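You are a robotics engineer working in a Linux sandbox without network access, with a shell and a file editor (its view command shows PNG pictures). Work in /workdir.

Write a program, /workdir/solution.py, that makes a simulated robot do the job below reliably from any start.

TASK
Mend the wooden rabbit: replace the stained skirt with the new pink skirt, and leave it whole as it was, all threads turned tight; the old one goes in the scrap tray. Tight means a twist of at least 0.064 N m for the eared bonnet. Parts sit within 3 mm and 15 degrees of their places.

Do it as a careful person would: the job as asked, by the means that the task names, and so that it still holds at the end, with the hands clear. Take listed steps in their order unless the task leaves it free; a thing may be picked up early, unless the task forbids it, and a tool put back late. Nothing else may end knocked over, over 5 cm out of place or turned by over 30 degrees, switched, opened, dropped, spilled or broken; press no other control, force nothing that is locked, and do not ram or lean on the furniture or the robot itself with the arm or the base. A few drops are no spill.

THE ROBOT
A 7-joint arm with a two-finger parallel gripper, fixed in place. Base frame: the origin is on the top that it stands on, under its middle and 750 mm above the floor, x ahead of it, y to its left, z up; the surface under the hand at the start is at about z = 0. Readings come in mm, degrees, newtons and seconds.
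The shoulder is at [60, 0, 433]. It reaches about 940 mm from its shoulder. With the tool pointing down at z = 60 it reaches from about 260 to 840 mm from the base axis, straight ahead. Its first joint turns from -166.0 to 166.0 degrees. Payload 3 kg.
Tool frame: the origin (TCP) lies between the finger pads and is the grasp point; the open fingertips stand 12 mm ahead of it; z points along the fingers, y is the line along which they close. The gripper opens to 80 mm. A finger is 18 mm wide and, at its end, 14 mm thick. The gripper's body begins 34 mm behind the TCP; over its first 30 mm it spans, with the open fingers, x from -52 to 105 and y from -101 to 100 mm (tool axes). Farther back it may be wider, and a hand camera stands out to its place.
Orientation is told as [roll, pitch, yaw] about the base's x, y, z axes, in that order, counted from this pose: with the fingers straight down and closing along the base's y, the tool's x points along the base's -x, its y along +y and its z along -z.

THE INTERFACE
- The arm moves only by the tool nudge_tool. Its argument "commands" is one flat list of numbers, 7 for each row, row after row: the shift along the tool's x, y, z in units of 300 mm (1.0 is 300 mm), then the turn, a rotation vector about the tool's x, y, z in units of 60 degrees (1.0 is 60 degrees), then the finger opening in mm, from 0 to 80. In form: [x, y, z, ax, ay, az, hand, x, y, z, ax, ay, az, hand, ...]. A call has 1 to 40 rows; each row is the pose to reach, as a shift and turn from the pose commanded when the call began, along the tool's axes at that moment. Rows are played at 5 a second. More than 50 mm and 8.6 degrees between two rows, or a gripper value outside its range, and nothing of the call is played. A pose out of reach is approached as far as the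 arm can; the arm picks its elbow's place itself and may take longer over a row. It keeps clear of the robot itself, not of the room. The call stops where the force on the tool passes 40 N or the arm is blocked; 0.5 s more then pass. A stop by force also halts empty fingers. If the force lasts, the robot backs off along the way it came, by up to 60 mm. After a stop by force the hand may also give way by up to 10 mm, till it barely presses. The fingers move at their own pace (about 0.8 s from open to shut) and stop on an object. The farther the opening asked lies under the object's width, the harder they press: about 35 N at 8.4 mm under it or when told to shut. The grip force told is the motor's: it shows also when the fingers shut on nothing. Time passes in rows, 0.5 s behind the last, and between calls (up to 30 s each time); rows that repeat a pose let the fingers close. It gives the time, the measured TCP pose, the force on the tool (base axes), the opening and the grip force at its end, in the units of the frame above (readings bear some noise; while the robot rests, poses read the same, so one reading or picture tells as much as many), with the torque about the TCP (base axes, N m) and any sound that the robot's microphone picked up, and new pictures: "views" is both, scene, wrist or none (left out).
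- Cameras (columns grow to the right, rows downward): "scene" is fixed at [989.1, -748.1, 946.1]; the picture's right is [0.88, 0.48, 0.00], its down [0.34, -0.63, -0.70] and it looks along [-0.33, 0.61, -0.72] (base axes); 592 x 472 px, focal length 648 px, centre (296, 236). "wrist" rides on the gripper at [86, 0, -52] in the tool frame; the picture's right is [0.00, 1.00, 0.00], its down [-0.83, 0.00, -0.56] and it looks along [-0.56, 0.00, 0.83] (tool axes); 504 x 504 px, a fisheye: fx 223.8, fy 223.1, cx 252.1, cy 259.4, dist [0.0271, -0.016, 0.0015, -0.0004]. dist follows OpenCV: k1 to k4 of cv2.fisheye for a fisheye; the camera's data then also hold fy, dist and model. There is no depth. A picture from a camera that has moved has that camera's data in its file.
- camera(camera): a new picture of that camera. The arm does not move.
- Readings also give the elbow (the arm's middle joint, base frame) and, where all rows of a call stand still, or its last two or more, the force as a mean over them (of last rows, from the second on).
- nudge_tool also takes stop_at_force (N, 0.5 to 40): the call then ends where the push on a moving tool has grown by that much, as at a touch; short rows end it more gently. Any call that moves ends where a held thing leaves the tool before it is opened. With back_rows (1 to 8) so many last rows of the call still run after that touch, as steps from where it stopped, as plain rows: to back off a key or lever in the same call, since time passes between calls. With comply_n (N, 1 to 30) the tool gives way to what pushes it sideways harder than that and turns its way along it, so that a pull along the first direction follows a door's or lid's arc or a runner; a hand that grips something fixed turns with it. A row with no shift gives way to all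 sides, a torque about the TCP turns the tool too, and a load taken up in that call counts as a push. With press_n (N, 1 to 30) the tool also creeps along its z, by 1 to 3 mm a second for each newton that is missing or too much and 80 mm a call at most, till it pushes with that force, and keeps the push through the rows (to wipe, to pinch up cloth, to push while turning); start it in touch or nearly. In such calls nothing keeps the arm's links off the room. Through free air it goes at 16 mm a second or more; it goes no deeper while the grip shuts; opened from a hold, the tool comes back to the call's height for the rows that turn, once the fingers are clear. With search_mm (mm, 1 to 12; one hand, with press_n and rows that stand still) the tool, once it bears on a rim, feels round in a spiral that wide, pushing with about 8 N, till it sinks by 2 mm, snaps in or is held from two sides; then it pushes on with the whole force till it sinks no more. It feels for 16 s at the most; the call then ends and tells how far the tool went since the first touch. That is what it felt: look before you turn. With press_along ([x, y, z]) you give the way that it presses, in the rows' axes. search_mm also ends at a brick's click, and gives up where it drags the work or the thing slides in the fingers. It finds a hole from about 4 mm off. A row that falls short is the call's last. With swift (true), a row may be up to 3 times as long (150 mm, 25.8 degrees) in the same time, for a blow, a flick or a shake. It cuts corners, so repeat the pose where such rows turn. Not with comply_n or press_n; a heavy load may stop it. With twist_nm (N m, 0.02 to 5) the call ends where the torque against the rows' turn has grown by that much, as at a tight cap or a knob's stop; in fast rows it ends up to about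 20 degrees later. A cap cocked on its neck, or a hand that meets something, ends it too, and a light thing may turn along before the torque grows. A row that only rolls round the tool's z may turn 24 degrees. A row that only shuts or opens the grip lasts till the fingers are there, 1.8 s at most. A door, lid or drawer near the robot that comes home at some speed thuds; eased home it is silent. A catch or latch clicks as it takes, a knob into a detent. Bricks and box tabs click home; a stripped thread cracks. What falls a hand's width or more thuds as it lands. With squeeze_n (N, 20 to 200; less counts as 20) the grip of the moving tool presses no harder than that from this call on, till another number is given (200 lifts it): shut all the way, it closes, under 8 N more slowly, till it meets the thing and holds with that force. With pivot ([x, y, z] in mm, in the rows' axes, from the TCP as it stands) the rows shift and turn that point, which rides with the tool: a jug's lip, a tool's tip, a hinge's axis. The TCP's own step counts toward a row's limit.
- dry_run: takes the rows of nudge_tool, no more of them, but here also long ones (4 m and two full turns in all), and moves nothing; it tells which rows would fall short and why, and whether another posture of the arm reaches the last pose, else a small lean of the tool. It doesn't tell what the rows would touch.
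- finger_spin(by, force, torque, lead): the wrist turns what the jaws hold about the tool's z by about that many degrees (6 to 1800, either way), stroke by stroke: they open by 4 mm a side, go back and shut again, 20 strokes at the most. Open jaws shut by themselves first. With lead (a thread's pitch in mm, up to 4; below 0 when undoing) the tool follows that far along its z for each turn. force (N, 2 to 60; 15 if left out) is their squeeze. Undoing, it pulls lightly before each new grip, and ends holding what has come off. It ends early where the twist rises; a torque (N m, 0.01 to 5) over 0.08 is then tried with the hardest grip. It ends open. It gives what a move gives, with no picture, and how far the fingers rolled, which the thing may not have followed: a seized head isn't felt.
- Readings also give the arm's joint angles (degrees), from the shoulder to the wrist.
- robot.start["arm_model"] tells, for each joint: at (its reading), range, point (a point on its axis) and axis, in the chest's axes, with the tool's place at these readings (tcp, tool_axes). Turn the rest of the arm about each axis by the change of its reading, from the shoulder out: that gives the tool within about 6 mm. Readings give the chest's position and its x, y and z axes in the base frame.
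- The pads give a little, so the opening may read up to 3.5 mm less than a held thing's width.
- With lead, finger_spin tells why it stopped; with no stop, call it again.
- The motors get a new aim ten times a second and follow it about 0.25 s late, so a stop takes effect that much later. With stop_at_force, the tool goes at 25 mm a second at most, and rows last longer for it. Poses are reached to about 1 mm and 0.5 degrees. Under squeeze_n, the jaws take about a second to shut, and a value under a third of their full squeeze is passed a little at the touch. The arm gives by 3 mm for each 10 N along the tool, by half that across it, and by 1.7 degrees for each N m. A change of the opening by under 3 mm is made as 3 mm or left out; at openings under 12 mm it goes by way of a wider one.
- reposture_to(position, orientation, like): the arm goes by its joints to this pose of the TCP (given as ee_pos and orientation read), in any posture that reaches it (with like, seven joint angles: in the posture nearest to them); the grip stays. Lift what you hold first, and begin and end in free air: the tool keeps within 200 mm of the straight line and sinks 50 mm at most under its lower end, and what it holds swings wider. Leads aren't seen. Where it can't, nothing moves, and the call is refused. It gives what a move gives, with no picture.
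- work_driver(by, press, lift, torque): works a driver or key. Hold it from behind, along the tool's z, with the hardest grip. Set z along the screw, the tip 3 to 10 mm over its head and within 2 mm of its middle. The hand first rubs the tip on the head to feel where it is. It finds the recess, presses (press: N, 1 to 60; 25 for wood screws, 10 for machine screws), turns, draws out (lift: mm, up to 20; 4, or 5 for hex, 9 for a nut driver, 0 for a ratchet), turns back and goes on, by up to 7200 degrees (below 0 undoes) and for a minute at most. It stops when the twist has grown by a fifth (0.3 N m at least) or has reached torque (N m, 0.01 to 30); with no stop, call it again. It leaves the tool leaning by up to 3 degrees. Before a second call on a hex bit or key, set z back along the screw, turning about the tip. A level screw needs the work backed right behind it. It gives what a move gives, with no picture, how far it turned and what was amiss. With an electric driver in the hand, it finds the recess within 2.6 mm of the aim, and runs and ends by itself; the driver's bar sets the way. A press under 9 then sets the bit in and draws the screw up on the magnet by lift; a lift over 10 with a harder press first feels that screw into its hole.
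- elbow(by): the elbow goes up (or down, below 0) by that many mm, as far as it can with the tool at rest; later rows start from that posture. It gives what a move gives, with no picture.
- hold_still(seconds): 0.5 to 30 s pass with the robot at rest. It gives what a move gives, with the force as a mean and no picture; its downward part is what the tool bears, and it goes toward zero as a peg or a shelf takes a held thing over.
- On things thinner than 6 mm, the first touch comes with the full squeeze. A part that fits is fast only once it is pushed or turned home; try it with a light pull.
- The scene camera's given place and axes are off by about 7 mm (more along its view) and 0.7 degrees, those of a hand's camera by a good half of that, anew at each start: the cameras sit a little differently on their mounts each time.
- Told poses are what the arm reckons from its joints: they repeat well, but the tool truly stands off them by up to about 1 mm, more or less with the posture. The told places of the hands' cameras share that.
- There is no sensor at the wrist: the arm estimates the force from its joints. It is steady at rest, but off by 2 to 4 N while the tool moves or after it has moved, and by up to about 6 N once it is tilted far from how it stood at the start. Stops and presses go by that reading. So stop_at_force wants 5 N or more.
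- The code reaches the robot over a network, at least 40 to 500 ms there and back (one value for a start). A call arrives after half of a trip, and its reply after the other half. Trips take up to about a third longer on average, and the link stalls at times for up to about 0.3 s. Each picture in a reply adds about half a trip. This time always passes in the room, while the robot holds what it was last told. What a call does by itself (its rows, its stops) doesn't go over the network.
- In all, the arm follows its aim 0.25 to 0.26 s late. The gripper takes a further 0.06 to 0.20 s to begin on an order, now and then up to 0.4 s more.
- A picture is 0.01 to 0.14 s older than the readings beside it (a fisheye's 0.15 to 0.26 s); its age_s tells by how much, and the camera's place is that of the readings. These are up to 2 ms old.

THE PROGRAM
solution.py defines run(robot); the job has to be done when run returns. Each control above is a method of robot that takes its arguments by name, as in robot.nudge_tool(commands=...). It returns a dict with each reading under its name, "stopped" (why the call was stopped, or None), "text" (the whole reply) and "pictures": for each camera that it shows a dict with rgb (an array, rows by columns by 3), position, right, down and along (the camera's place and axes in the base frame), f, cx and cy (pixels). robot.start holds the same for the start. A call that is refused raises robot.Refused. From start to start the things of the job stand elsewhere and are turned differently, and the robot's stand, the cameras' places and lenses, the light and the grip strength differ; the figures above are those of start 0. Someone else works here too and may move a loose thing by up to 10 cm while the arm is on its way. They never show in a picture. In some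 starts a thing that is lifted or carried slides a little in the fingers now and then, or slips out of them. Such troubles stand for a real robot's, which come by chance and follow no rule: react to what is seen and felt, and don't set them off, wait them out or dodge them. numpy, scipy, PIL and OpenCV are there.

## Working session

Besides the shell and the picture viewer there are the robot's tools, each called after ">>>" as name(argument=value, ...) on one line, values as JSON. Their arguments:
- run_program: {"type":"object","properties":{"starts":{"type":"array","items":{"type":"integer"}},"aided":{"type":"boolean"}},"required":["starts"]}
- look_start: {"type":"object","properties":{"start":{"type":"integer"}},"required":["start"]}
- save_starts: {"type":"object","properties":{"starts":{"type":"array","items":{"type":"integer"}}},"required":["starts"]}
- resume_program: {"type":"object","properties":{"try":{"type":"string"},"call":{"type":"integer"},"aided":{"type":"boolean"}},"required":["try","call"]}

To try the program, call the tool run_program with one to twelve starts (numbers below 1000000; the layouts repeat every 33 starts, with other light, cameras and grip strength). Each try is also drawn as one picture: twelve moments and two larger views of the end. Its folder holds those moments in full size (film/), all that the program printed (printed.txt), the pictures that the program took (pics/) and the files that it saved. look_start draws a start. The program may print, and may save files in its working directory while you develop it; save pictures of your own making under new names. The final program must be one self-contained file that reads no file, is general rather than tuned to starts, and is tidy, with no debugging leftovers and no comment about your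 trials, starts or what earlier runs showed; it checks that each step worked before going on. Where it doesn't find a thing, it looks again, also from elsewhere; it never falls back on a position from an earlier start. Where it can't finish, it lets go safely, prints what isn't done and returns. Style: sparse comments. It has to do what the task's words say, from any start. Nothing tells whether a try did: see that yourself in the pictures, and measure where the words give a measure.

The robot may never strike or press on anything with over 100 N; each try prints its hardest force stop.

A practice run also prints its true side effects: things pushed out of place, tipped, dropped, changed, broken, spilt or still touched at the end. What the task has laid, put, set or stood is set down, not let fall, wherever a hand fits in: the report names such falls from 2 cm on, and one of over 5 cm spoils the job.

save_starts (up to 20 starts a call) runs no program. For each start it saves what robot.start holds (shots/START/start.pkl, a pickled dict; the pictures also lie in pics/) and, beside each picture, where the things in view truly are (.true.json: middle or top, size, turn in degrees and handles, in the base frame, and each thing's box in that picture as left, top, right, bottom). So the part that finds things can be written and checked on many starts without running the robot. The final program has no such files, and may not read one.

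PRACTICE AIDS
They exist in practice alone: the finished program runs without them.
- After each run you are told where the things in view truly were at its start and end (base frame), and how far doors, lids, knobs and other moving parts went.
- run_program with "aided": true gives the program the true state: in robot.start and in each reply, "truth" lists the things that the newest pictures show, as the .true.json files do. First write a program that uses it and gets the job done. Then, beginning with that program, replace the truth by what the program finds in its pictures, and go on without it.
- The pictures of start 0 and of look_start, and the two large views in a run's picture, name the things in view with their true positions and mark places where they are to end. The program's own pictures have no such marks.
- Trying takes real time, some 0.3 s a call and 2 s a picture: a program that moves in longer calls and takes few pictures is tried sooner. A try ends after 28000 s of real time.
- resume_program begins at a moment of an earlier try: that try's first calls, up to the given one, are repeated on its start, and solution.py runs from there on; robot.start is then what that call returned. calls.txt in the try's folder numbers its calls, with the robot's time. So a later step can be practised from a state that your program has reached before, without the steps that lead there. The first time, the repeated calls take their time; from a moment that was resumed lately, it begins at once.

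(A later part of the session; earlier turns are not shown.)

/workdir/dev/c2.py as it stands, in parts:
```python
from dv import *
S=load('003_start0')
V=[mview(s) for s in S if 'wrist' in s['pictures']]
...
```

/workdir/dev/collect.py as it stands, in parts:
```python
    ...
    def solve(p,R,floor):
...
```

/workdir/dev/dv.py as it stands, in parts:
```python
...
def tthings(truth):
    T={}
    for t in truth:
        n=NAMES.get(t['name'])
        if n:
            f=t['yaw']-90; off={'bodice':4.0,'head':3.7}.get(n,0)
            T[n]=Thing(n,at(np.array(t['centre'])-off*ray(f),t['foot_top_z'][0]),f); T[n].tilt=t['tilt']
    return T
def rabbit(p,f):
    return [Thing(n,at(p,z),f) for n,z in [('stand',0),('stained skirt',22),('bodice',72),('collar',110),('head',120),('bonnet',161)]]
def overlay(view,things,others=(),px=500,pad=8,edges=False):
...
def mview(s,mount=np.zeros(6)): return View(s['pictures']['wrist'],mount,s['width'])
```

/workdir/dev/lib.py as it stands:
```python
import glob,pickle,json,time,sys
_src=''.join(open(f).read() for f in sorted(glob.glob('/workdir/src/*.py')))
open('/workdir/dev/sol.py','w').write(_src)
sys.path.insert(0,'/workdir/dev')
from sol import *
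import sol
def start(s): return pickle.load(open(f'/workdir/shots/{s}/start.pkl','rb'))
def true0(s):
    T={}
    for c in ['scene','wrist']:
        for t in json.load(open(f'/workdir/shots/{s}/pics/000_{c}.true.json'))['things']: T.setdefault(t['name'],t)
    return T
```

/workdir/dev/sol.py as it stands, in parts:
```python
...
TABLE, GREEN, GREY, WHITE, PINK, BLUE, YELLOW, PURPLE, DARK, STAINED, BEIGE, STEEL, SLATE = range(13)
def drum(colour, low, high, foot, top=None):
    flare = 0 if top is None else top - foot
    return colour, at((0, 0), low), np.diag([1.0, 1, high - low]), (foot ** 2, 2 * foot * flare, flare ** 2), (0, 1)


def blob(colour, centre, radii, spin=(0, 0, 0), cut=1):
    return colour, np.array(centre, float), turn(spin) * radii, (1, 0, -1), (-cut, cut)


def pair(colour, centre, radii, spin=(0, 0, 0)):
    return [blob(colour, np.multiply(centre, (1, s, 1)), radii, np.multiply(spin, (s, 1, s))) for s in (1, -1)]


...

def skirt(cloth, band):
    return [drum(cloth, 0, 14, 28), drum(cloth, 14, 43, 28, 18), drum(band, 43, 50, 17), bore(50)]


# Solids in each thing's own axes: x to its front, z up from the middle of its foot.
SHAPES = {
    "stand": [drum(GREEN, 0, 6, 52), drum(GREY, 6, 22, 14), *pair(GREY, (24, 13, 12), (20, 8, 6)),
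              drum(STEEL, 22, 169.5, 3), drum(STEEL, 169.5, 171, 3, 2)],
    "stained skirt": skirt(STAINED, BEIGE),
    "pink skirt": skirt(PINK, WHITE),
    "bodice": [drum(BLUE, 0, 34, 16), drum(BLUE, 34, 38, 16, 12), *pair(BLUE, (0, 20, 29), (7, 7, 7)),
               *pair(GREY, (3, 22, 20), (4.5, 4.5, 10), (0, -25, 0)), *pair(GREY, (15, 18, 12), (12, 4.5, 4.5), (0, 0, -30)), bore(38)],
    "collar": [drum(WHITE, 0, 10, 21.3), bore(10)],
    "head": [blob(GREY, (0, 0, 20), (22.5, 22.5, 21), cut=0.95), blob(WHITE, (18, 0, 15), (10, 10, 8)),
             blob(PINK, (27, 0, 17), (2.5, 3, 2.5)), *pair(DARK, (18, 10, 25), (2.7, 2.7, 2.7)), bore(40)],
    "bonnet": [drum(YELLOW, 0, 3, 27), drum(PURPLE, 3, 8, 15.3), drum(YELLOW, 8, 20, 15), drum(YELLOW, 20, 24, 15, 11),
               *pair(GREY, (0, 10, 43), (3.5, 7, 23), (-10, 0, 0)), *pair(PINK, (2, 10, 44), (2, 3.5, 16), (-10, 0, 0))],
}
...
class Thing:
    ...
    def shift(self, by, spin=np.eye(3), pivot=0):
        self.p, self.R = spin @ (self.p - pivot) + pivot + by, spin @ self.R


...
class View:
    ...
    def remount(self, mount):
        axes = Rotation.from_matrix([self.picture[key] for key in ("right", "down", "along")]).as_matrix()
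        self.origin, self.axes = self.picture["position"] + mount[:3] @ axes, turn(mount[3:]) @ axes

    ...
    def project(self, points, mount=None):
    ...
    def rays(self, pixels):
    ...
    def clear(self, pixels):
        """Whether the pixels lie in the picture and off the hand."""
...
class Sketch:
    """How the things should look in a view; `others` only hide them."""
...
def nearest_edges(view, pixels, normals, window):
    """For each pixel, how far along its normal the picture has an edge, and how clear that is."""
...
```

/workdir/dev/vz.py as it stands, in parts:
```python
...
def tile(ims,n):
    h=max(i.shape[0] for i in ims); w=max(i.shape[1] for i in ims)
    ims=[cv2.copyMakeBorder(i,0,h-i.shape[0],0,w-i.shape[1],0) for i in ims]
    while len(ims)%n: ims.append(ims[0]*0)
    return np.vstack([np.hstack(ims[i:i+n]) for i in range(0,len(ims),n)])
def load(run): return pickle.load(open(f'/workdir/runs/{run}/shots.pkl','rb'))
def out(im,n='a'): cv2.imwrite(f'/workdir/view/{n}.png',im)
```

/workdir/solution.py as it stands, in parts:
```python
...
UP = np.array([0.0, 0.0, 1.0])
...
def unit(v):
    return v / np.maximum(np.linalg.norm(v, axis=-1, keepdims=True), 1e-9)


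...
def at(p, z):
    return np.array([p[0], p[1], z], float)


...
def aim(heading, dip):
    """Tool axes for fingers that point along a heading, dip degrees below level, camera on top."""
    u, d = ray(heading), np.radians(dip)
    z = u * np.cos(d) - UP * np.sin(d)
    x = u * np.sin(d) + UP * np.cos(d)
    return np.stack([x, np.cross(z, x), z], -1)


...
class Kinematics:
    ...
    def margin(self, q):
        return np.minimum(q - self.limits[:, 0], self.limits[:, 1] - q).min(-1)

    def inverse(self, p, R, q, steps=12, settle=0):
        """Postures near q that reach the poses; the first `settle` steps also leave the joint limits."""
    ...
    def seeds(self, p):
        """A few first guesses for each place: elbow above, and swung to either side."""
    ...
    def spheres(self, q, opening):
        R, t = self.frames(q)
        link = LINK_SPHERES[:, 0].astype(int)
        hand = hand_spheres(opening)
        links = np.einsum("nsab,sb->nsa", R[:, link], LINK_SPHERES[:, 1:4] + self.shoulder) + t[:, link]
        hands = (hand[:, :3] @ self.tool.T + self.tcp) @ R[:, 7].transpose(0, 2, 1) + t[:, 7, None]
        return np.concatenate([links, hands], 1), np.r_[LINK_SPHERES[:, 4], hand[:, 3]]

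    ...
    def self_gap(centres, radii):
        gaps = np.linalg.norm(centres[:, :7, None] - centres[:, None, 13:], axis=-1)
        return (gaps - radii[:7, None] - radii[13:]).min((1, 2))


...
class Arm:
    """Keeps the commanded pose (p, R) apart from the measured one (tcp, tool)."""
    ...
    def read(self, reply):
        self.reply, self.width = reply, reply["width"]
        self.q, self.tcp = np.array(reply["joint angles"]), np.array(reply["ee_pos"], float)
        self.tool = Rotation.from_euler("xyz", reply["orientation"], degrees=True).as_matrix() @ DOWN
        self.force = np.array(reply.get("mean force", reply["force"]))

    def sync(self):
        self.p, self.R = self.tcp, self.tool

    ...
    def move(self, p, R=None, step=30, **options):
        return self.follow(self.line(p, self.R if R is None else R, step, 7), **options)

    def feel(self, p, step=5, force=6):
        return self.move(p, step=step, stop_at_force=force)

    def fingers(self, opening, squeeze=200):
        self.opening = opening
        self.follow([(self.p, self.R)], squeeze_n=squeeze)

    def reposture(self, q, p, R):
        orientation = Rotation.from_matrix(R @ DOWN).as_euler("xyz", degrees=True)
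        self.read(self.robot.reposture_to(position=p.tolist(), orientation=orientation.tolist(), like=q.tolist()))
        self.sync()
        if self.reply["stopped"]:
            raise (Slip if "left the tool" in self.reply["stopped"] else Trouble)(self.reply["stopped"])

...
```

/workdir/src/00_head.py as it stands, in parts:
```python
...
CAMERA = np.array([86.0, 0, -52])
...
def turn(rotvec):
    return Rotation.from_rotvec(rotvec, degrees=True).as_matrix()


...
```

View /workdir/view/a.png

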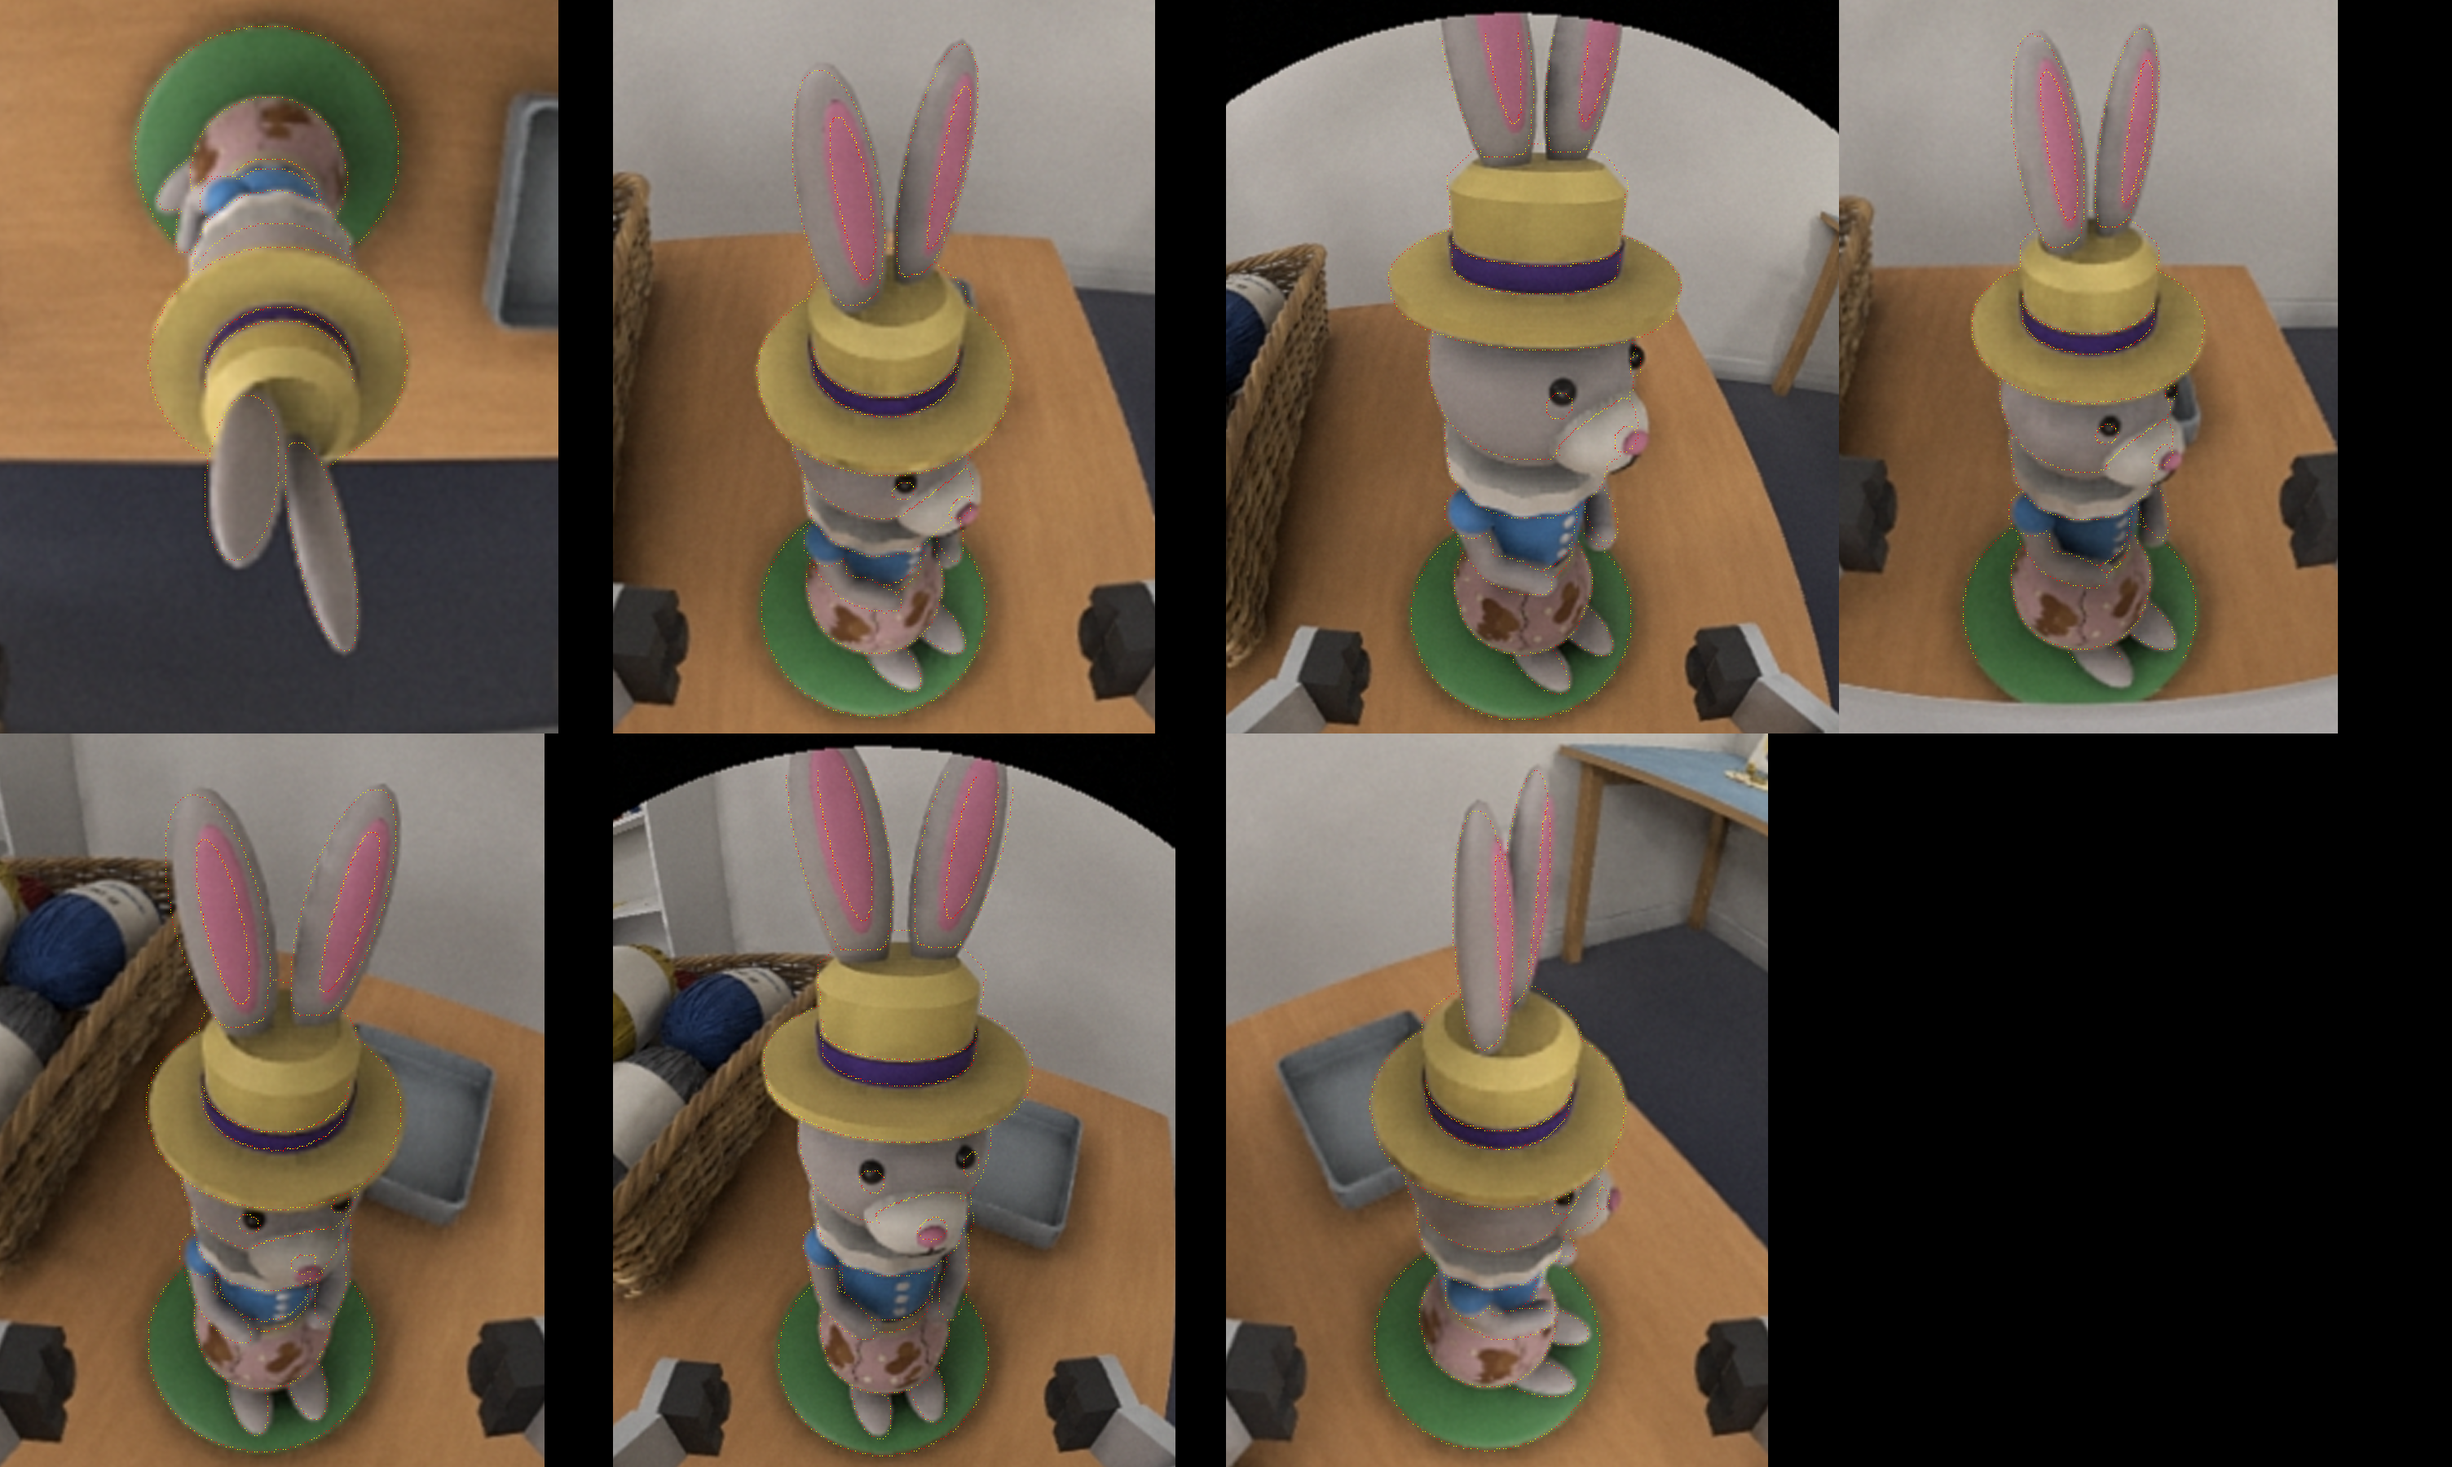

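```bash
cd /workdir; cat > dev/collect2.py <<'E'

import pickle,time
def run(robot):
    arm=Arm(robot); kin=arm.kin
    T={}
    def note(r):
        for t in r.get('truth') or []: T[t['name']]=t
    shots=[]
    def snap(tag):
        arm.read(robot.hold_still(seconds=0.5))
        r=robot.camera(camera='wrist'); note(r)
        shots.append(dict(tag=tag,p=arm.tcp,R=arm.tool,q=arm.q,width=arm.width,pictures=r['pictures'],truth=list(T.values())))
        pickle.dump(shots,open('shots.pkl','wb'))
    print(arm.tcp,arm.width)
    arm.move(at(arm.p,240)); snap('up')
    print({k:v['centre'] for k,v in T.items() if 'centre' in v})
    # stained skirt off into the tray
    R=aim(90,20); c=np.array([640,-31,0.])
    arm.move(c+230*UP,R); arm.sync(); arm.move(c+230*UP,R)
    print('down',arm.feel(c+43*UP),arm.reply['stopped']); arm.fingers(0); print(arm.width,arm.reply['time'])
    arm.move(c+230*UP,step=15); arm.move(np.array([660,125,120.]),aim(90,45))
    print('tray',arm.feel(np.array([660,125,20.]),step=3),arm.reply['text']); arm.fingers(64); arm.move(at(arm.p,260)); arm.fingers(80)
    def view(tag,target,heading,dip,dist):
        R=aim(heading,dip); d=R@unit(np.array([-0.45,0,0.89]))
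        p=np.array(target)-d*dist-R@CAMERA
        q,ok=kin.inverse(p,R,np.vstack([kin.seeds(p[None])[0],arm.q]),steps=10,settle=20)
        C,r=kin.spheres(q,80)
        bask=((C[...,0]-r<540)&(C[...,1]+r>-120)&(C[...,2]-r<170))[:,8:].any(1)
        doll=((C[...,0]-r<430)&(C[...,2]-r<300))[:,8:].any(1)
        rod=((np.linalg.norm(C[...,:2]-c[:2],axis=-1)-r<15)&(C[...,2]-r<185)).any(1)
        ok&=(kin.margin(q)>8)&(kin.self_gap(C,r)>15)&~bask&~doll&~rod&((C[:,8:,2]-r[8:]).min(1)>72)
        if not ok.any(): print(tag,heading,dip,'no ik'); return
        q=q[(np.abs(q-arm.q).max(1)+1e4*~ok).argmin()]
        arm.move(at(arm.p,max(arm.p[2],290)),step=45)
        top=at(p,max(p[2],290)); q2,ok=kin.inverse(top,R,q[None])
        try:
            arm.reposture(q2[0],top,R); arm.move(p,R,step=45); snap(tag)
        except (robot.Refused,Trouble) as e: print(tag,e)
    for h,d in [(90,35),(40,50),(-60,50),(-100,35),(130,60),(0,80),(180,90),(-90,90)]: view('stand',c+60*UP,h,d,240)
    for h,d in [(90,40),(30,55),(-50,55),(-100,45),(140,60),(200,90),(90,90),(-90,90),(0,90)]:
        view('bodice',(620,-170,20),h,d,200)
    for h,d in [(90,40),(40,45),(-60,45),(-100,40),(140,50),(200,90),(0,90),(100,90)]:
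        view('head',(620,-330,20),h,d,190)
E
cat src/*.py dev/collect2.py > solution.py
```

```text
(no output)
```

>>> resume_program(try="007_start0", call=84, aided=true)

```text
start 0: the program crashed; ended at 214 s after 9 calls; force stops 1, the hardest at 40 N; side effects: bunny stand is still touched; bunny skirt old is still touched; picture: runs/014_start0/film.png
truly, at the start (base frame, mm): rabbit stand middle [641.0, -31.0, 86.0], turned 39.0 degrees; pink skirt middle [700.0, -213.0, 25.0], turned 13.0 degrees; blue bodice middle [644.0, -34.0, 91.0], turned 39.0 degrees; ruff collar middle [641.0, -31.0, 115.0], turned 39.0 degrees; wooden rabbit head middle [644.0, -34.0, 140.0], turned 39.0 degrees; eared bonnet middle [641.0, -31.0, 194.0], turned 39.0 degrees; stained skirt middle [641.0, -31.0, 47.0], turned 39.0 degrees; scrap tray top [660.0, 125.0, 4.0], turned 90.0 degrees; doll ear middle [269.0, -163.0, 224.0], turned to 0.1 degrees (shut -60.0, open 60.0); ball of yarn middle [379.0, 67.0, 104.0], turned -70.0 degrees; ball of yarn middle [448.0, 1.0, 49.0], turned -83.0 degrees; ball of yarn middle [337.0, -14.0, 53.0], turned 110.0 degrees; doll ear middle [195.0, -161.0, 224.0], turned to 0.1 degrees (shut -60.0, open 60.0); wicker basket middle [390.0, 70.0, 43.0], turned -82.0 degrees; far doll arm middle [297.0, -209.0, 67.0], turned to 0.0 degrees (shut -40.0, open 170.0); ball of yarn middle [427.0, 153.0, 55.0], turned 99.0 degrees
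truly, at the end (base frame, mm): rabbit stand middle [638.0, -9.0, 94.0], turned 37.0 degrees; pink skirt middle [700.0, -213.0, 25.0], turned 13.0 degrees; blue bodice middle [622.0, -174.0, 19.0], turned 39.0 degrees; ruff collar middle [560.0, -150.0, 5.0], turned 35.0 degrees; wooden rabbit head middle [641.0, -330.0, 20.0], turned -1.0 degrees; eared bonnet middle [560.0, -331.0, 33.0], turned 0.0 degrees; stained skirt middle [653.0, 61.0, 170.0], turned 37.0 degrees; scrap tray top [660.0, 125.0, 4.0], turned 90.0 degrees; scrap tray middle [660.0, 125.0, 11.0], turned 90.0 degrees; ball of yarn middle [448.0, 1.0, 49.0], turned -83.0 degrees; ball of yarn middle [427.0, 153.0, 55.0], turned 99.0 degrees; ball of yarn middle [379.0, 67.0, 104.0], turned -70.0 degrees; wicker basket middle [390.0, 70.0, 43.0], turned -82.0 degrees; ball of yarn middle [337.0, -14.0, 53.0], turned 110.0 degrees; ball of yarn middle [320.0, 137.0, 48.0], turned -94.0 degrees; doll ear middle [269.0, -163.0, 224.0], turned to 0.1 degrees (shut -60.0, open 60.0)
truly, parts that move: doll ear turns from -60 (shut) to 60 (open) degrees: 0.1 at the start, 0.1 to 0.1 on the way, 0.1 at the end; doll ear turns from -60 (shut) to 60 (open) degrees: 0.1 at the start, 0.1 to 0.1 on the way, 0.1 at the end; far doll arm turns from -40 (shut) to 170 (open) degrees: 0 at the start, 0 to 0 on the way, 0 at the end; doll ear turns from -60 (shut) to 60 (open) degrees: 0.1 at the start, 0.1 to 0.1 on the way, 0.1 at the end
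[639.8 -91.3 221.5] 79.9
{'rabbit stand': [640.0, -31.0, 86.0], 'pink skirt': [700.0, -213.0, 25.0], 'blue bodice': [622.0, -174.0, 19.0], 'ruff collar': [560.0, -150.0, 5.0], 'wooden rabbit head': [641.0, -330.0, 20.0], 'eared bonnet': [560.0, -331.0, 33.0], 'stained skirt': [640.0, -31.0, 47.0], 'scrap tray': [660.0, 125.0, 11.0], 'ball of yarn': [427.0, 153.0, 55.0], 'wicker basket': [390.0, 70.0, 43.0], 'doll ear': [269.0, -163.0, 224.0], 'far doll arm': [297.0, -209.0, 67.0]}
down False None
54.7 208.8
Traceback (most recent call last):
  File "solution.py", line 490, in run
    arm.move(c+230*UP,step=15); arm.move(np.array([660,125,120.]),aim(90,45))
                                ~~~~~~~~^^^^^^^^^^^^^^^^^^^^^^^^^^^^^^^^^^^^^
  File "solution.py", line 451, in move
    return self.follow(self.line(p, self.R if R is None else R, step, 7), **options)
           ~~~~~~~~~~~^^^^^^^^^^^^^^^^^^^^^^^^^^^^^^^^^^^^^^^^^^^^^^^^^^^^^^^^^^^^^^
  File "solution.py", line 439, in follow
    raise Trouble(stopped or "a pose was out of reach")
<run_path>.Trouble: stopped in row 6: the force on the tool passed its limit at 40 N (the readings are from after the stop); the commanded pose is now the measured one
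```

```bash
cd /workdir; python - <<'E'
s=open('dev/collect2.py').read()
s=s.replace("arm.move(c+230*UP,step=15); arm.move(np.array([660,125,120.]),aim(90,45))","arm.move(c+250*UP,step=15); arm.move(np.array([660,125,250.]),aim(10+90,45)); arm.move(np.array([660,125,250.]),aim(90,75));  arm.move(np.array([660,125,90.]))")
s=s.replace("print('tray',arm.feel(np.array([660,125,20.]),step=3),arm.reply['text'])","arm.move(np.array([660,125,70.]),aim(90,55)); print('tray',arm.feel(np.array([660,125,20.]),step=3),arm.reply['text'])")
open('dev/collect2.py','w').write(s)
E
cat src/*.py dev/collect2.py > solution.py
```

```text
(no output)
```

>>> resume_program(try="007_start0", call=84, aided=true)

```text
start 0: the program ran to its end; ended at 373 s after 106 calls; force stops 0; side effects: none; picture: runs/015_start0/film.png
truly, at the start (base frame, mm): rabbit stand middle [641.0, -31.0, 86.0], turned 39.0 degrees; pink skirt middle [700.0, -213.0, 25.0], turned 13.0 degrees; blue bodice middle [644.0, -34.0, 91.0], turned 39.0 degrees; ruff collar middle [641.0, -31.0, 115.0], turned 39.0 degrees; wooden rabbit head middle [644.0, -34.0, 140.0], turned 39.0 degrees; eared bonnet middle [641.0, -31.0, 194.0], turned 39.0 degrees; stained skirt middle [641.0, -31.0, 47.0], turned 39.0 degrees; scrap tray top [660.0, 125.0, 4.0], turned 90.0 degrees; doll ear middle [269.0, -163.0, 224.0], turned to 0.1 degrees (shut -60.0, open 60.0); ball of yarn middle [379.0, 67.0, 104.0], turned -70.0 degrees; ball of yarn middle [448.0, 1.0, 49.0], turned -83.0 degrees; ball of yarn middle [337.0, -14.0, 53.0], turned 110.0 degrees; doll ear middle [195.0, -161.0, 224.0], turned to 0.1 degrees (shut -60.0, open 60.0); wicker basket middle [390.0, 70.0, 43.0], turned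 -82.0 degrees; far doll arm middle [297.0, -209.0, 67.0], turned to 0.0 degrees (shut -40.0, open 170.0); ball of yarn middle [427.0, 153.0, 55.0], turned 99.0 degrees
truly, at the end (base frame, mm): rabbit stand middle [640.0, -31.0, 86.0], turned 39.0 degrees; pink skirt middle [700.0, -213.0, 25.0], turned 13.0 degrees; blue bodice middle [622.0, -174.0, 19.0], turned 39.0 degrees; ruff collar middle [560.0, -150.0, 5.0], turned 35.0 degrees; wooden rabbit head middle [641.0, -330.0, 20.0], turned -1.0 degrees; eared bonnet middle [560.0, -331.0, 33.0], turned 0.0 degrees; stained skirt middle [658.0, 110.0, 29.0], turned 43.0 degrees; scrap tray top [660.0, 125.0, 4.0], turned 90.0 degrees; bead-head pin middle [376.0, -465.0, 39.0], turned -90.0 degrees; pink ribbon roll middle [351.0, -336.0, 19.0], turned -90.0 degrees; bead-head pin middle [363.0, -463.0, 38.0], turned -90.0 degrees; bead-head pin middle [360.0, -470.0, 48.0], turned -90.0 degrees; bead-head pin middle [366.0, -485.0, 48.0], turned -90.0 degrees; bead-head pin middle [351.0, -456.0, 50.0], turned -90.0 degrees; bead-head pin middle [364.0, -477.0, 39.0], turned -90.0 degrees; bead-head pin middle [350.0, -469.0, 54.0], turned -90.0 degrees
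truly, parts that move: doll ear turns from -60 (shut) to 60 (open) degrees: 0.1 at the start, 0.1 to 0.1 on the way, 0.1 at the end; doll ear turns from -60 (shut) to 60 (open) degrees: 0.1 at the start, 0.1 to 0.1 on the way, 0.1 at the end; far doll arm turns from -40 (shut) to 170 (open) degrees: 0 at the start, 0 to 0 on the way, 0 at the end; doll ear turns from -60 (shut) to 60 (open) degrees: 0.1 at the start, 0.1 to 0.1 on the way, 0.1 at the end; doll leg turns from -12 (shut) to 85 (open) degrees: -0.1 at the start, -0.1 to -0.1 on the way, -0.1 at the end
[639.8 -91.3 221.5] 79.9
{'rabbit stand': [640.0, -31.0, 86.0], 'pink skirt': [700.0, -213.0, 25.0], 'blue bodice': [622.0, -174.0, 19.0], 'ruff collar': [560.0, -150.0, 5.0], 'wooden rabbit head': [641.0, -330.0, 20.0], 'eared bonnet': [560.0, -331.0, 33.0], 'stained skirt': [640.0, -31.0, 47.0], 'scrap tray': [660.0, 125.0, 11.0], 'ball of yarn': [427.0, 153.0, 55.0], 'wicker basket': [390.0, 70.0, 43.0], 'doll ear': [269.0, -163.0, 224.0], 'far doll arm': [297.0, -209.0, 67.0]}
down False None
54.7 208.7
tray True time: 222.6
ee_pos: [659.4, 125.4, 36.6]
orientation: [-0.4, 35.3, -90.3]
force: [-0.9, -1.4, 0.1]
ft_torque: [-0.07, -0.29, -0.01]
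width: 54.7
finger_force: 34.6
joint angles: [-5.1, 54.4, 12.3, 101.9, 50.2, 33.7, 47.6]
elbow: [363.8, -9.1, 550.9]
joints allow a turn about the tool's z of: [80.0, -320.0]
chest position: [-0.0, 0.0, 433.0]
chest axes: [[1.0, 0.0, 0.0], [0.0, 1.0, 0.0], [0.0, 0.0, 1.0]]
stopped in row 14: the force on the tool changed by as much as was asked; the commanded pose now lies on the row's line, as far along as the tool got
stand 40 50 no ik
bodice 30 55 no ik
bodice -50 55 no ik
bodice -100 45 no ik
head 90 40 no ik
head 40 45 no ik
head 140 50 no ik
```

```bash
cd /workdir; cat > dev/c3.py <<'E'
from dv import *
S=load('015_start0')
ims=[]
for s in S:
    im=s['pictures']['wrist']['rgb'][:,:,::-1].copy(); ims.append(im[100:430,60:450])
out(tile(ims,5))
print([s['tag'] for s in S])
E
cd dev; python c3.py
```

```text
['up', 'stand', 'stand', 'stand', 'stand', 'stand', 'stand', 'stand', 'bodice', 'bodice', 'bodice', 'bodice', 'bodice', 'bodice', 'head', 'head', 'head', 'head', 'head']
```

View /workdir/view/a.png

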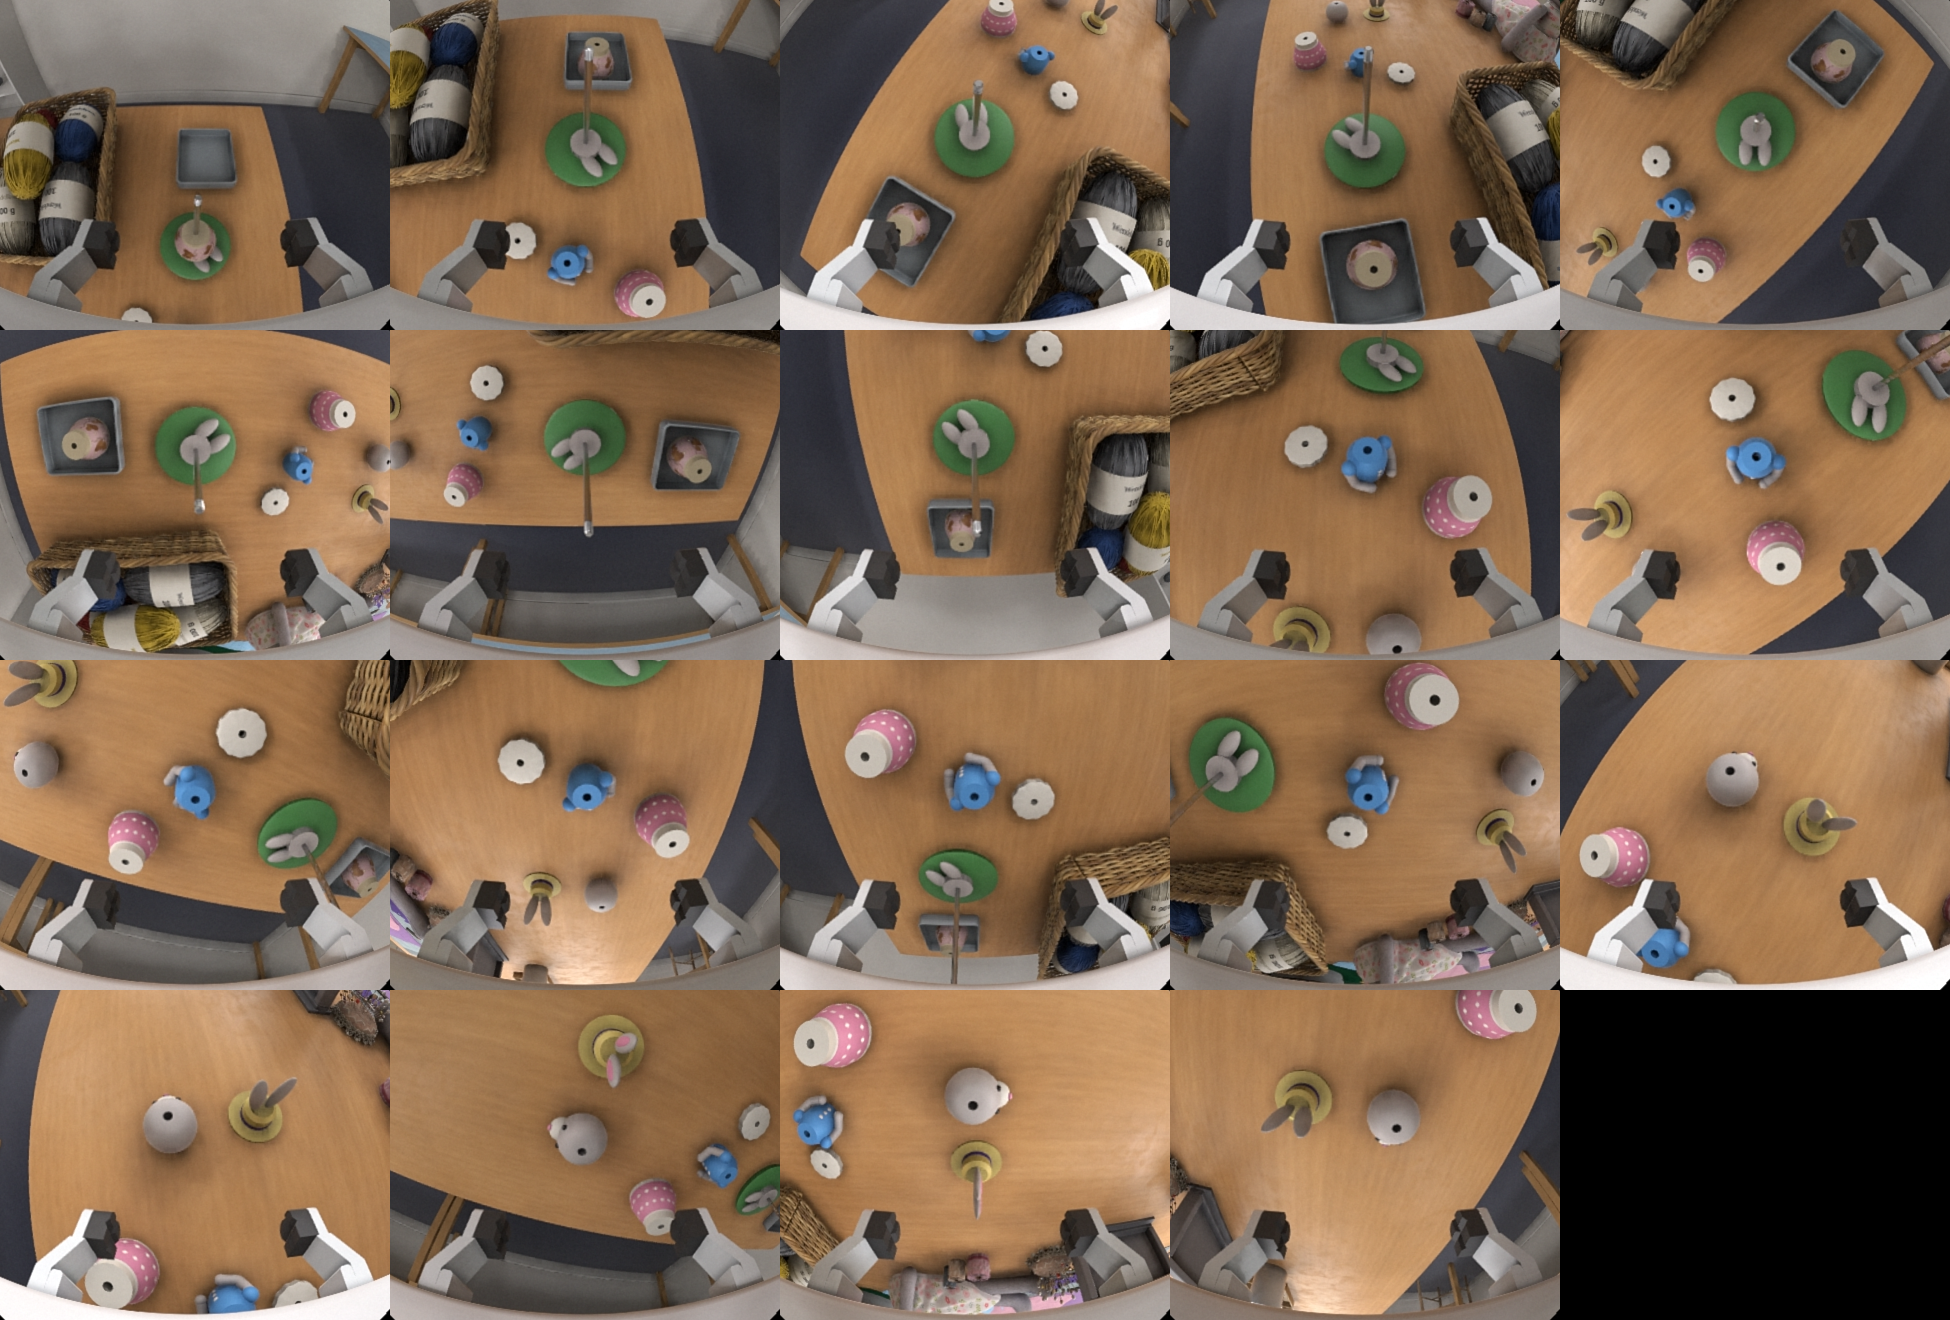

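```bash
cd /workdir; cat > dev/shape.py <<'E'
from dv import *
import re
SRC='''
def skirt(cloth, band):
    return [drum(band, 0, 1.5, 27.9), drum(cloth, 1.5, 14.0, 28, 27.9), drum(cloth, 14.0, 28.0, 27.9, 24.0), drum(cloth, 28.0, 43.0, 24.0, 18.0), drum(band, 43.0, 50, 17.5), drum(DARK,-1/20,50+1/20,3.75)]
SHAPES = {
    "stand": [drum(GREEN, 0, 6.0, 52), drum(GREY, 6, 22, 14.0), *pair(GREY, (24.0, 13.0, 12.0), (20.0, 8.0, 6.0), (0,0,10.0)),
              drum(STEEL, 22, 169.5, 3.0), drum(STEEL, 169.5, 171, 3.0, 2.0)],
    "stained skirt": skirt(STAINED, BEIGE),
    "pink skirt": skirt(PINK, WHITE),
    "bodice": [drum(BLUE, 0, 30.0, 16.0, 17.0), drum(BLUE, 30.0, 38, 17.0, 13.0), *pair(BLUE, (0, 20.0, 29.0), (7.0, 7.0, 7.0)),
               *pair(GREY, (3.0, 22.0, 20.0), (4.5, 4.5, 12.0), (0.0, -25.0, 0)), *pair(GREY, (15.0, 18.0, 12.0), (13.0, 4.5, 4.5), (0, 0.0, -30.0)), drum(DARK,-1/20,38+1/20,3.75)],
    "collar": [drum(WHITE, 0, 10, 21.3), drum(DARK,-1/20,10+1/20,3.75)],
    "head": [blob(GREY, (0, 0, 20), (22.5, 22.5, 20+1/2), cut=20/(20+1/2)), blob(WHITE, (18.0, 0, 15.0), (10.0, 10.0, 8.0)),
             blob(PINK, (27.5, 0, 15.5), (2.5, 3.0, 2.5)), *pair(DARK, (18.0, 10.0, 26.5), (2.7, 2.7, 2.7)), drum(DARK,-1/20,40+1/20,3.75)],
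    "bonnet": [drum(YELLOW, 0, 3.0, 27), drum(PURPLE, 3.0, 8.0, 15.3), drum(YELLOW, 8.0, 19.5, 15.0), drum(YELLOW, 19.5, 23.0, 15.0, 11.0),
               *pair(GREY, (0, 10.0, 43.0), (3.5, 6.5, 23.0), (-10.0, 0, 0)), *pair(PINK, (2.2, 10.0, 44.0), (2.0, 4.0, 17.0), (-10.0, 0, 0))],
}
'''
# numbers with the same text on one line-group are tied
def parse(src):
    keys=[];vals=[];out=[]
    for ln,line in enumerate(src.split('\n')):
        def sub(m):
            k=(ln,m.group(0)) if 'drum' in line[max(line.rfind('drum',0,m.start()),line.rfind('pair',0,m.start()),line.rfind('blob',0,m.start())):][:4] else (ln,m.start())
            if k not in keys: keys.append(k); vals.append(float(m.group(0)))
            return 'X[%d]'%keys.index(k)
        out.append(re.sub(r'-?\d+\.\d+',sub,line))
    return '\n'.join(out),np.array(vals)
TPL,X0=parse(SRC); CODE=compile(TPL,'s','exec')
def build(X):
    g=dict(vars(sol)); g['X']=X; exec(CODE,g); return g['SHAPES']
def outline2(sk):
    found, cross = [], cv2.getStructuringElement(cv2.MORPH_CROSS, (3, 3)); self=sk
    for colour in np.unique(self.colour[self.mine]):
        patch = (self.colour == colour) & self.mine
        beside = cv2.erode(np.where(self.colour == colour, 1e6, np.minimum(self.depth, 1e5)), cross)
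        edge = patch & (beside < 1e6) & (beside > self.depth - 1.5) & self.view.clear(self.pixels)
        slope = np.gradient(cv2.GaussianBlur(patch.astype(np.float32), (0, 0), 1.5))
        normal = -unit(np.stack(slope[::-1], -1)[edge])
        pixels = self.pixels[edge] + normal * np.abs(normal).max(1, keepdims=True) * self.step / 2
        places = self.view.origin + self.view.rays(pixels) * self.depth[edge][:, None]
        found.append((places, normal, self.owner[edge], self.solid[edge]))
    return [np.concatenate(c) for c in zip(*found)] if found else None
mount=np.array([-4.05,1.75,1.35,0.29,-0.18,0])
ST=np.array([3,3,0,0,0,5.]); HD=np.array([3,3,3,3,3,5.])
sets=[]
S=load('015_start0'); T=tthings(S[-1]['truth']); sets.append(([mview(s) for s in S[1:]],[[t] for t in T.values()],ST))
S=load('003_start0'); sets.append(([mview(s) for s in S if 'wrist' in s['pictures']],[rabbit((641,-31),-51),[Thing('pink skirt',(700,-213,0))]],ST))
for run,i,names,pl in [('006_start0',6,['head','bonnet'],ST),('006_start0',2,['bonnet'],ST),('007_start0',3,['collar'],ST),('007_start0',6,['bodice','collar'],ST),('008_start0',4,['pink skirt'],ST),('008_start0',13,['head','bonnet'],ST),('007_start0',5,['bodice'],HD),('007_start0',2,['collar'],HD),('008_start0',5,['pink skirt'],HD),('008_start0',14,['head'],ST)]:
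    s=load(run)[i]; T=tthings(s['truth']); sets.append(([mview(s)],[[T[n]] for n in names],pl))
X=X0.copy()
for it,window in enumerate([4,4,3,3,2.5,2,2,2,2]):
    SH=build(X)
    marks=[];G=[]
    for views,groups,pl in sets:
        things=[t for g in groups for t in g]
        for t in things: t.shape=SH[t.name]
        for g in groups:
            G.append((g,pl,g[0].middle))
            for v in views:
                v.remount(mount)
                if np.linalg.norm(g[0].p-v.origin)>400: continue
                o=outline2(Sketch(v,g,[t for t in things if t not in g],size=110 if len(g)==1 else 200))
                if o is None or len(o[0])==0: continue
                pl_,n,ow,so=o; px=v.project(pl_); off,w=nearest_edges(v,px,n,window); goal=(px*n).sum(1)+off
                for a,b in set(zip(ow,so)):
                    m=(ow==a)&(so==b); t=g[a]; _,c,M,abc,_=t.shape[b]
                    u=((pl_[m]-t.p)@t.R-c)@np.linalg.inv(M).T
                    marks.append((v,len(G)-1,t,b,u,n[m],goal[m],w[m]))
    def res1(mk,SHx,dg,dm):
        v,gi,t,b,u,n,goal,w=mk; _,c,M,abc,_=SHx[t.name][b]; abc0=SH[t.name][b][3]
        if abc0[2]!=-1: k=np.sqrt(np.polyval(abc[::-1],u[:,2])/np.polyval(abc0[::-1],u[:,2])); u=u*np.c_[k,k,k*0+1]
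        P=(u@M.T+c)@t.R.T+t.p; pv=G[gi][2]
        if dg is not None: P=(P-pv)@turn(dg[3:]).T+pv+dg[:3]
        return (v.project(P,dm)*n).sum(1)-goal
    sizes=np.cumsum([0]+[len(m[-1]) for m in marks]); N=sizes[-1]
    e=np.concatenate([res1(m,SH,None,None) for m in marks]); w=np.concatenate([m[-1] for m in marks])
    J=np.zeros((N,len(X)+6+6*len(G)),np.float32); h=0.02
    for j in range(len(X)):
        Sx=build(X+h*np.eye(len(X))[j])
        ch={(n,b) for n in SH for b in range(len(SH[n])) if not all(np.allclose(a,c,atol=1e-7,rtol=0) for a,c in zip(SH[n][b],Sx[n][b]))}
        for k,m in enumerate(marks):
            if (m[2].name,m[3]) in ch: J[sizes[k]:sizes[k+1],j]=(res1(m,Sx,None,None)-e[sizes[k]:sizes[k+1]])/h
    for k,m in enumerate(marks):
        sl=slice(sizes[k],sizes[k+1])
        for j in range(6):
            J[sl,len(X)+j]=(res1(m,SH,None,h*np.eye(6)[j])-e[sl])/h
            if G[m[1]][1][j]>0: J[sl,len(X)+6+6*m[1]+j]=(res1(m,SH,h*np.eye(6)[j],None)-e[sl])/h
    x=np.zeros(J.shape[1]); lam=np.r_[np.where(np.abs(X0)>9,0.5,1.0),np.ones(6)*0.1,np.ones(6*len(G))*0.1]
    for sc in np.array([1,.5,.35,.35])*window:
        Jw=J.T*(w/(1+((e+J@x)/sc)**2)**2).astype(np.float32)
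        x=-np.linalg.solve(Jw@J+np.diag(lam),Jw@e+np.r_[(X-X0)*0.15,np.zeros(6+6*len(G))])
    X+=x[:len(X)]; mount+=x[len(X):len(X)+6]
    for k,(g,pl,pv) in enumerate(G):
        d=x[len(X)+6+6*k:][:6]
        for t in g: t.shift(d[:3],turn(d[3:]),pv)
    print(it,N,'inl',(np.abs(e+J@x)<0.7).mean().round(3),'med',np.median(np.abs(e+J@x)).round(3),mount,flush=True)
print(re.sub(r'X\[(\d+)\]',lambda m:'%.1f'%X[int(m.group(1))],TPL))
for g,pl,pv in G: print(g[0].name,g[0].p,round(g[0].facing,1))
SH=build(X)
for views,groups,pl in sets:
    for g in groups:
        for t in g: t.shape=SH[t.name]
ims=[overlay(sets[1][0][i],sets[1][1][0],px=800) for i in (3,6,8)]
a=tile(ims,3)
ims=[overlay(v[0],g[0],px=380) for v,g,_ in sets[2:]]+[overlay(sets[0][0][i],[t for g in sets[0][1] for t in g if t.name==n],px=380) for i,n in [(0,'stand'),(3,'stand'),(7,'bodice'),(11,'bodice'),(11,'pink skirt'),(16,'pink skirt'),(15,'head'),(0,'stained skirt')]]
out(a,'a'); out(tile(ims,5),'b')
E
cd dev; time python shape.py
```

```text
0 49806 inl 0.669 med 0.442 [-4.11  1.77  1.95  0.27 -0.15 -0.03]
1 49383 inl 0.71 med 0.398 [-4.23  1.73  1.99  0.28 -0.18 -0.03]
2 49686 inl 0.728 med 0.385 [-4.26  1.73  1.97  0.28 -0.19 -0.03]
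3 49591 inl 0.734 med 0.381 [-4.24  1.72  1.96  0.28 -0.18 -0.03]
4 49600 inl 0.745 med 0.372 [-4.25  1.74  1.95  0.28 -0.19 -0.03]
5 49627 inl 0.757 med 0.365 [-4.25  1.75  1.94  0.28 -0.19 -0.03]
6 49670 inl 0.758 med 0.364 [-4.25  1.75  1.94  0.28 -0.19 -0.03]
7 49755 inl 0.757 med 0.366 [-4.26  1.76  1.95  0.27 -0.19 -0.03]
8 49830 inl 0.756 med 0.367 [-4.26  1.76  1.95  0.27 -0.19 -0.03]

def skirt(cloth, band):
    return [drum(band, 0, 0.8, 28.0), drum(cloth, 0.8, 0.7, 28, 28.0), drum(cloth, 0.7, 13.9, 28.0, 28.1), drum(cloth, 13.9, 38.5, 28.1, 19.8), drum(band, 38.5, 50, 17.4), drum(DARK,-1/20,50+1/20,3.4)]
SHAPES = {
    "stand": [drum(GREEN, 0, 8.9, 52), drum(GREY, 6, 22, 18.6), *pair(GREY, (25.5, 11.8, 16.8), (18.3, 8.4, 4.5), (0,0,1.7)),
              drum(STEEL, 22, 168.5, 2.8), drum(STEEL, 168.5, 171, 2.8, 2.5)],
    "stained skirt": skirt(STAINED, BEIGE),
    "pink skirt": skirt(PINK, WHITE),
    "bodice": [drum(BLUE, 0, 26.8, 16.0, 17.8), drum(BLUE, 26.8, 38, 17.8, 12.6), *pair(BLUE, (0, 19.7, 28.2), (6.6, 5.8, 6.9)),
               *pair(GREY, (5.7, 21.2, 20.6), (4.9, 4.3, 13.4), (2.2, -30.8, 0)), *pair(GREY, (16.5, 15.3, 11.7), (10.8, 5.2, 3.5), (0, 2.9, -35.7)), drum(DARK,-1/20,38+1/20,3.4)],
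    "collar": [drum(WHITE, 0, 10, 21.2), drum(DARK,-1/20,10+1/20,3.2)],
    "head": [blob(GREY, (0, 0, 20), (23.0, 22.6, 20+1/2), cut=20/(20+1/2)), blob(WHITE, (13.1, 0, 15.5), (17.5, 13.1, 10.5)),
             blob(PINK, (28.8, 0, 14.9), (0.7, 2.2, 2.4)), *pair(DARK, (19.0, 9.5, 27.6), (2.0, 2.3, 2.5)), drum(DARK,-1/20,40+1/20,3.5)],
    "bonnet": [drum(YELLOW, 0, 3.1, 27), drum(PURPLE, 3.1, 7.9, 15.6), drum(YELLOW, 7.9, 17.6, 14.8), drum(YELLOW, 17.6, 21.5, 14.8, 11.8),
               *pair(GREY, (0, 9.4, 42.1), (3.6, 6.9, 24.6), (-8.8, 0, 0)), *pair(PINK, (2.2, 9.7, 43.8), (1.8, 4.2, 17.8), (-9.0, 0, 0))],
}

stand [640.52 -31.39   0.  ] -51.8
pink skirt [ 700.38 -213.08    0.  ] -73.8
bodice [ 620.42 -171.16    0.  ] -51.3
collar [ 560.46 -150.14    0.  ] -59.8
head [ 641.83 -326.91    0.  ] -91.2
bonnet [ 560.69 -330.84    0.  ] -90.3
stained skirt [658.24 110.03   4.  ] -48.9
stand [641.82 -30.82   0.  ] -51.3
pink skirt [ 700.34 -213.04    0.  ] 9.6
head [ 643.64 -325.55    0.  ] -93.0
bonnet [ 561.45 -330.24    0.  ] -90.6
bonnet [ 561.05 -330.69    0.  ] -90.5
collar [ 560.86 -150.59    0.  ] -54.2
bodice [ 619.67 -169.67    0.  ] -49.4
collar [ 560.09 -149.8     0.  ] -45.1
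pink skirt [ 700.14 -213.08    0.  ] -72.5
head [ 641.61 -326.53    0.  ] -91.4
bonnet [ 560.28 -330.46    0.  ] -90.2
bodice [640.36 -30.97 187.17] -51.8
collar [640.29 -30.47 182.06] -47.9
pink skirt [ 701.18 -213.     -1.68] -72.5
head [ 641.99 -326.91   -0.  ] -90.9
real	0m38.868s
user	0m41.236s
sys	0m2.555s
```

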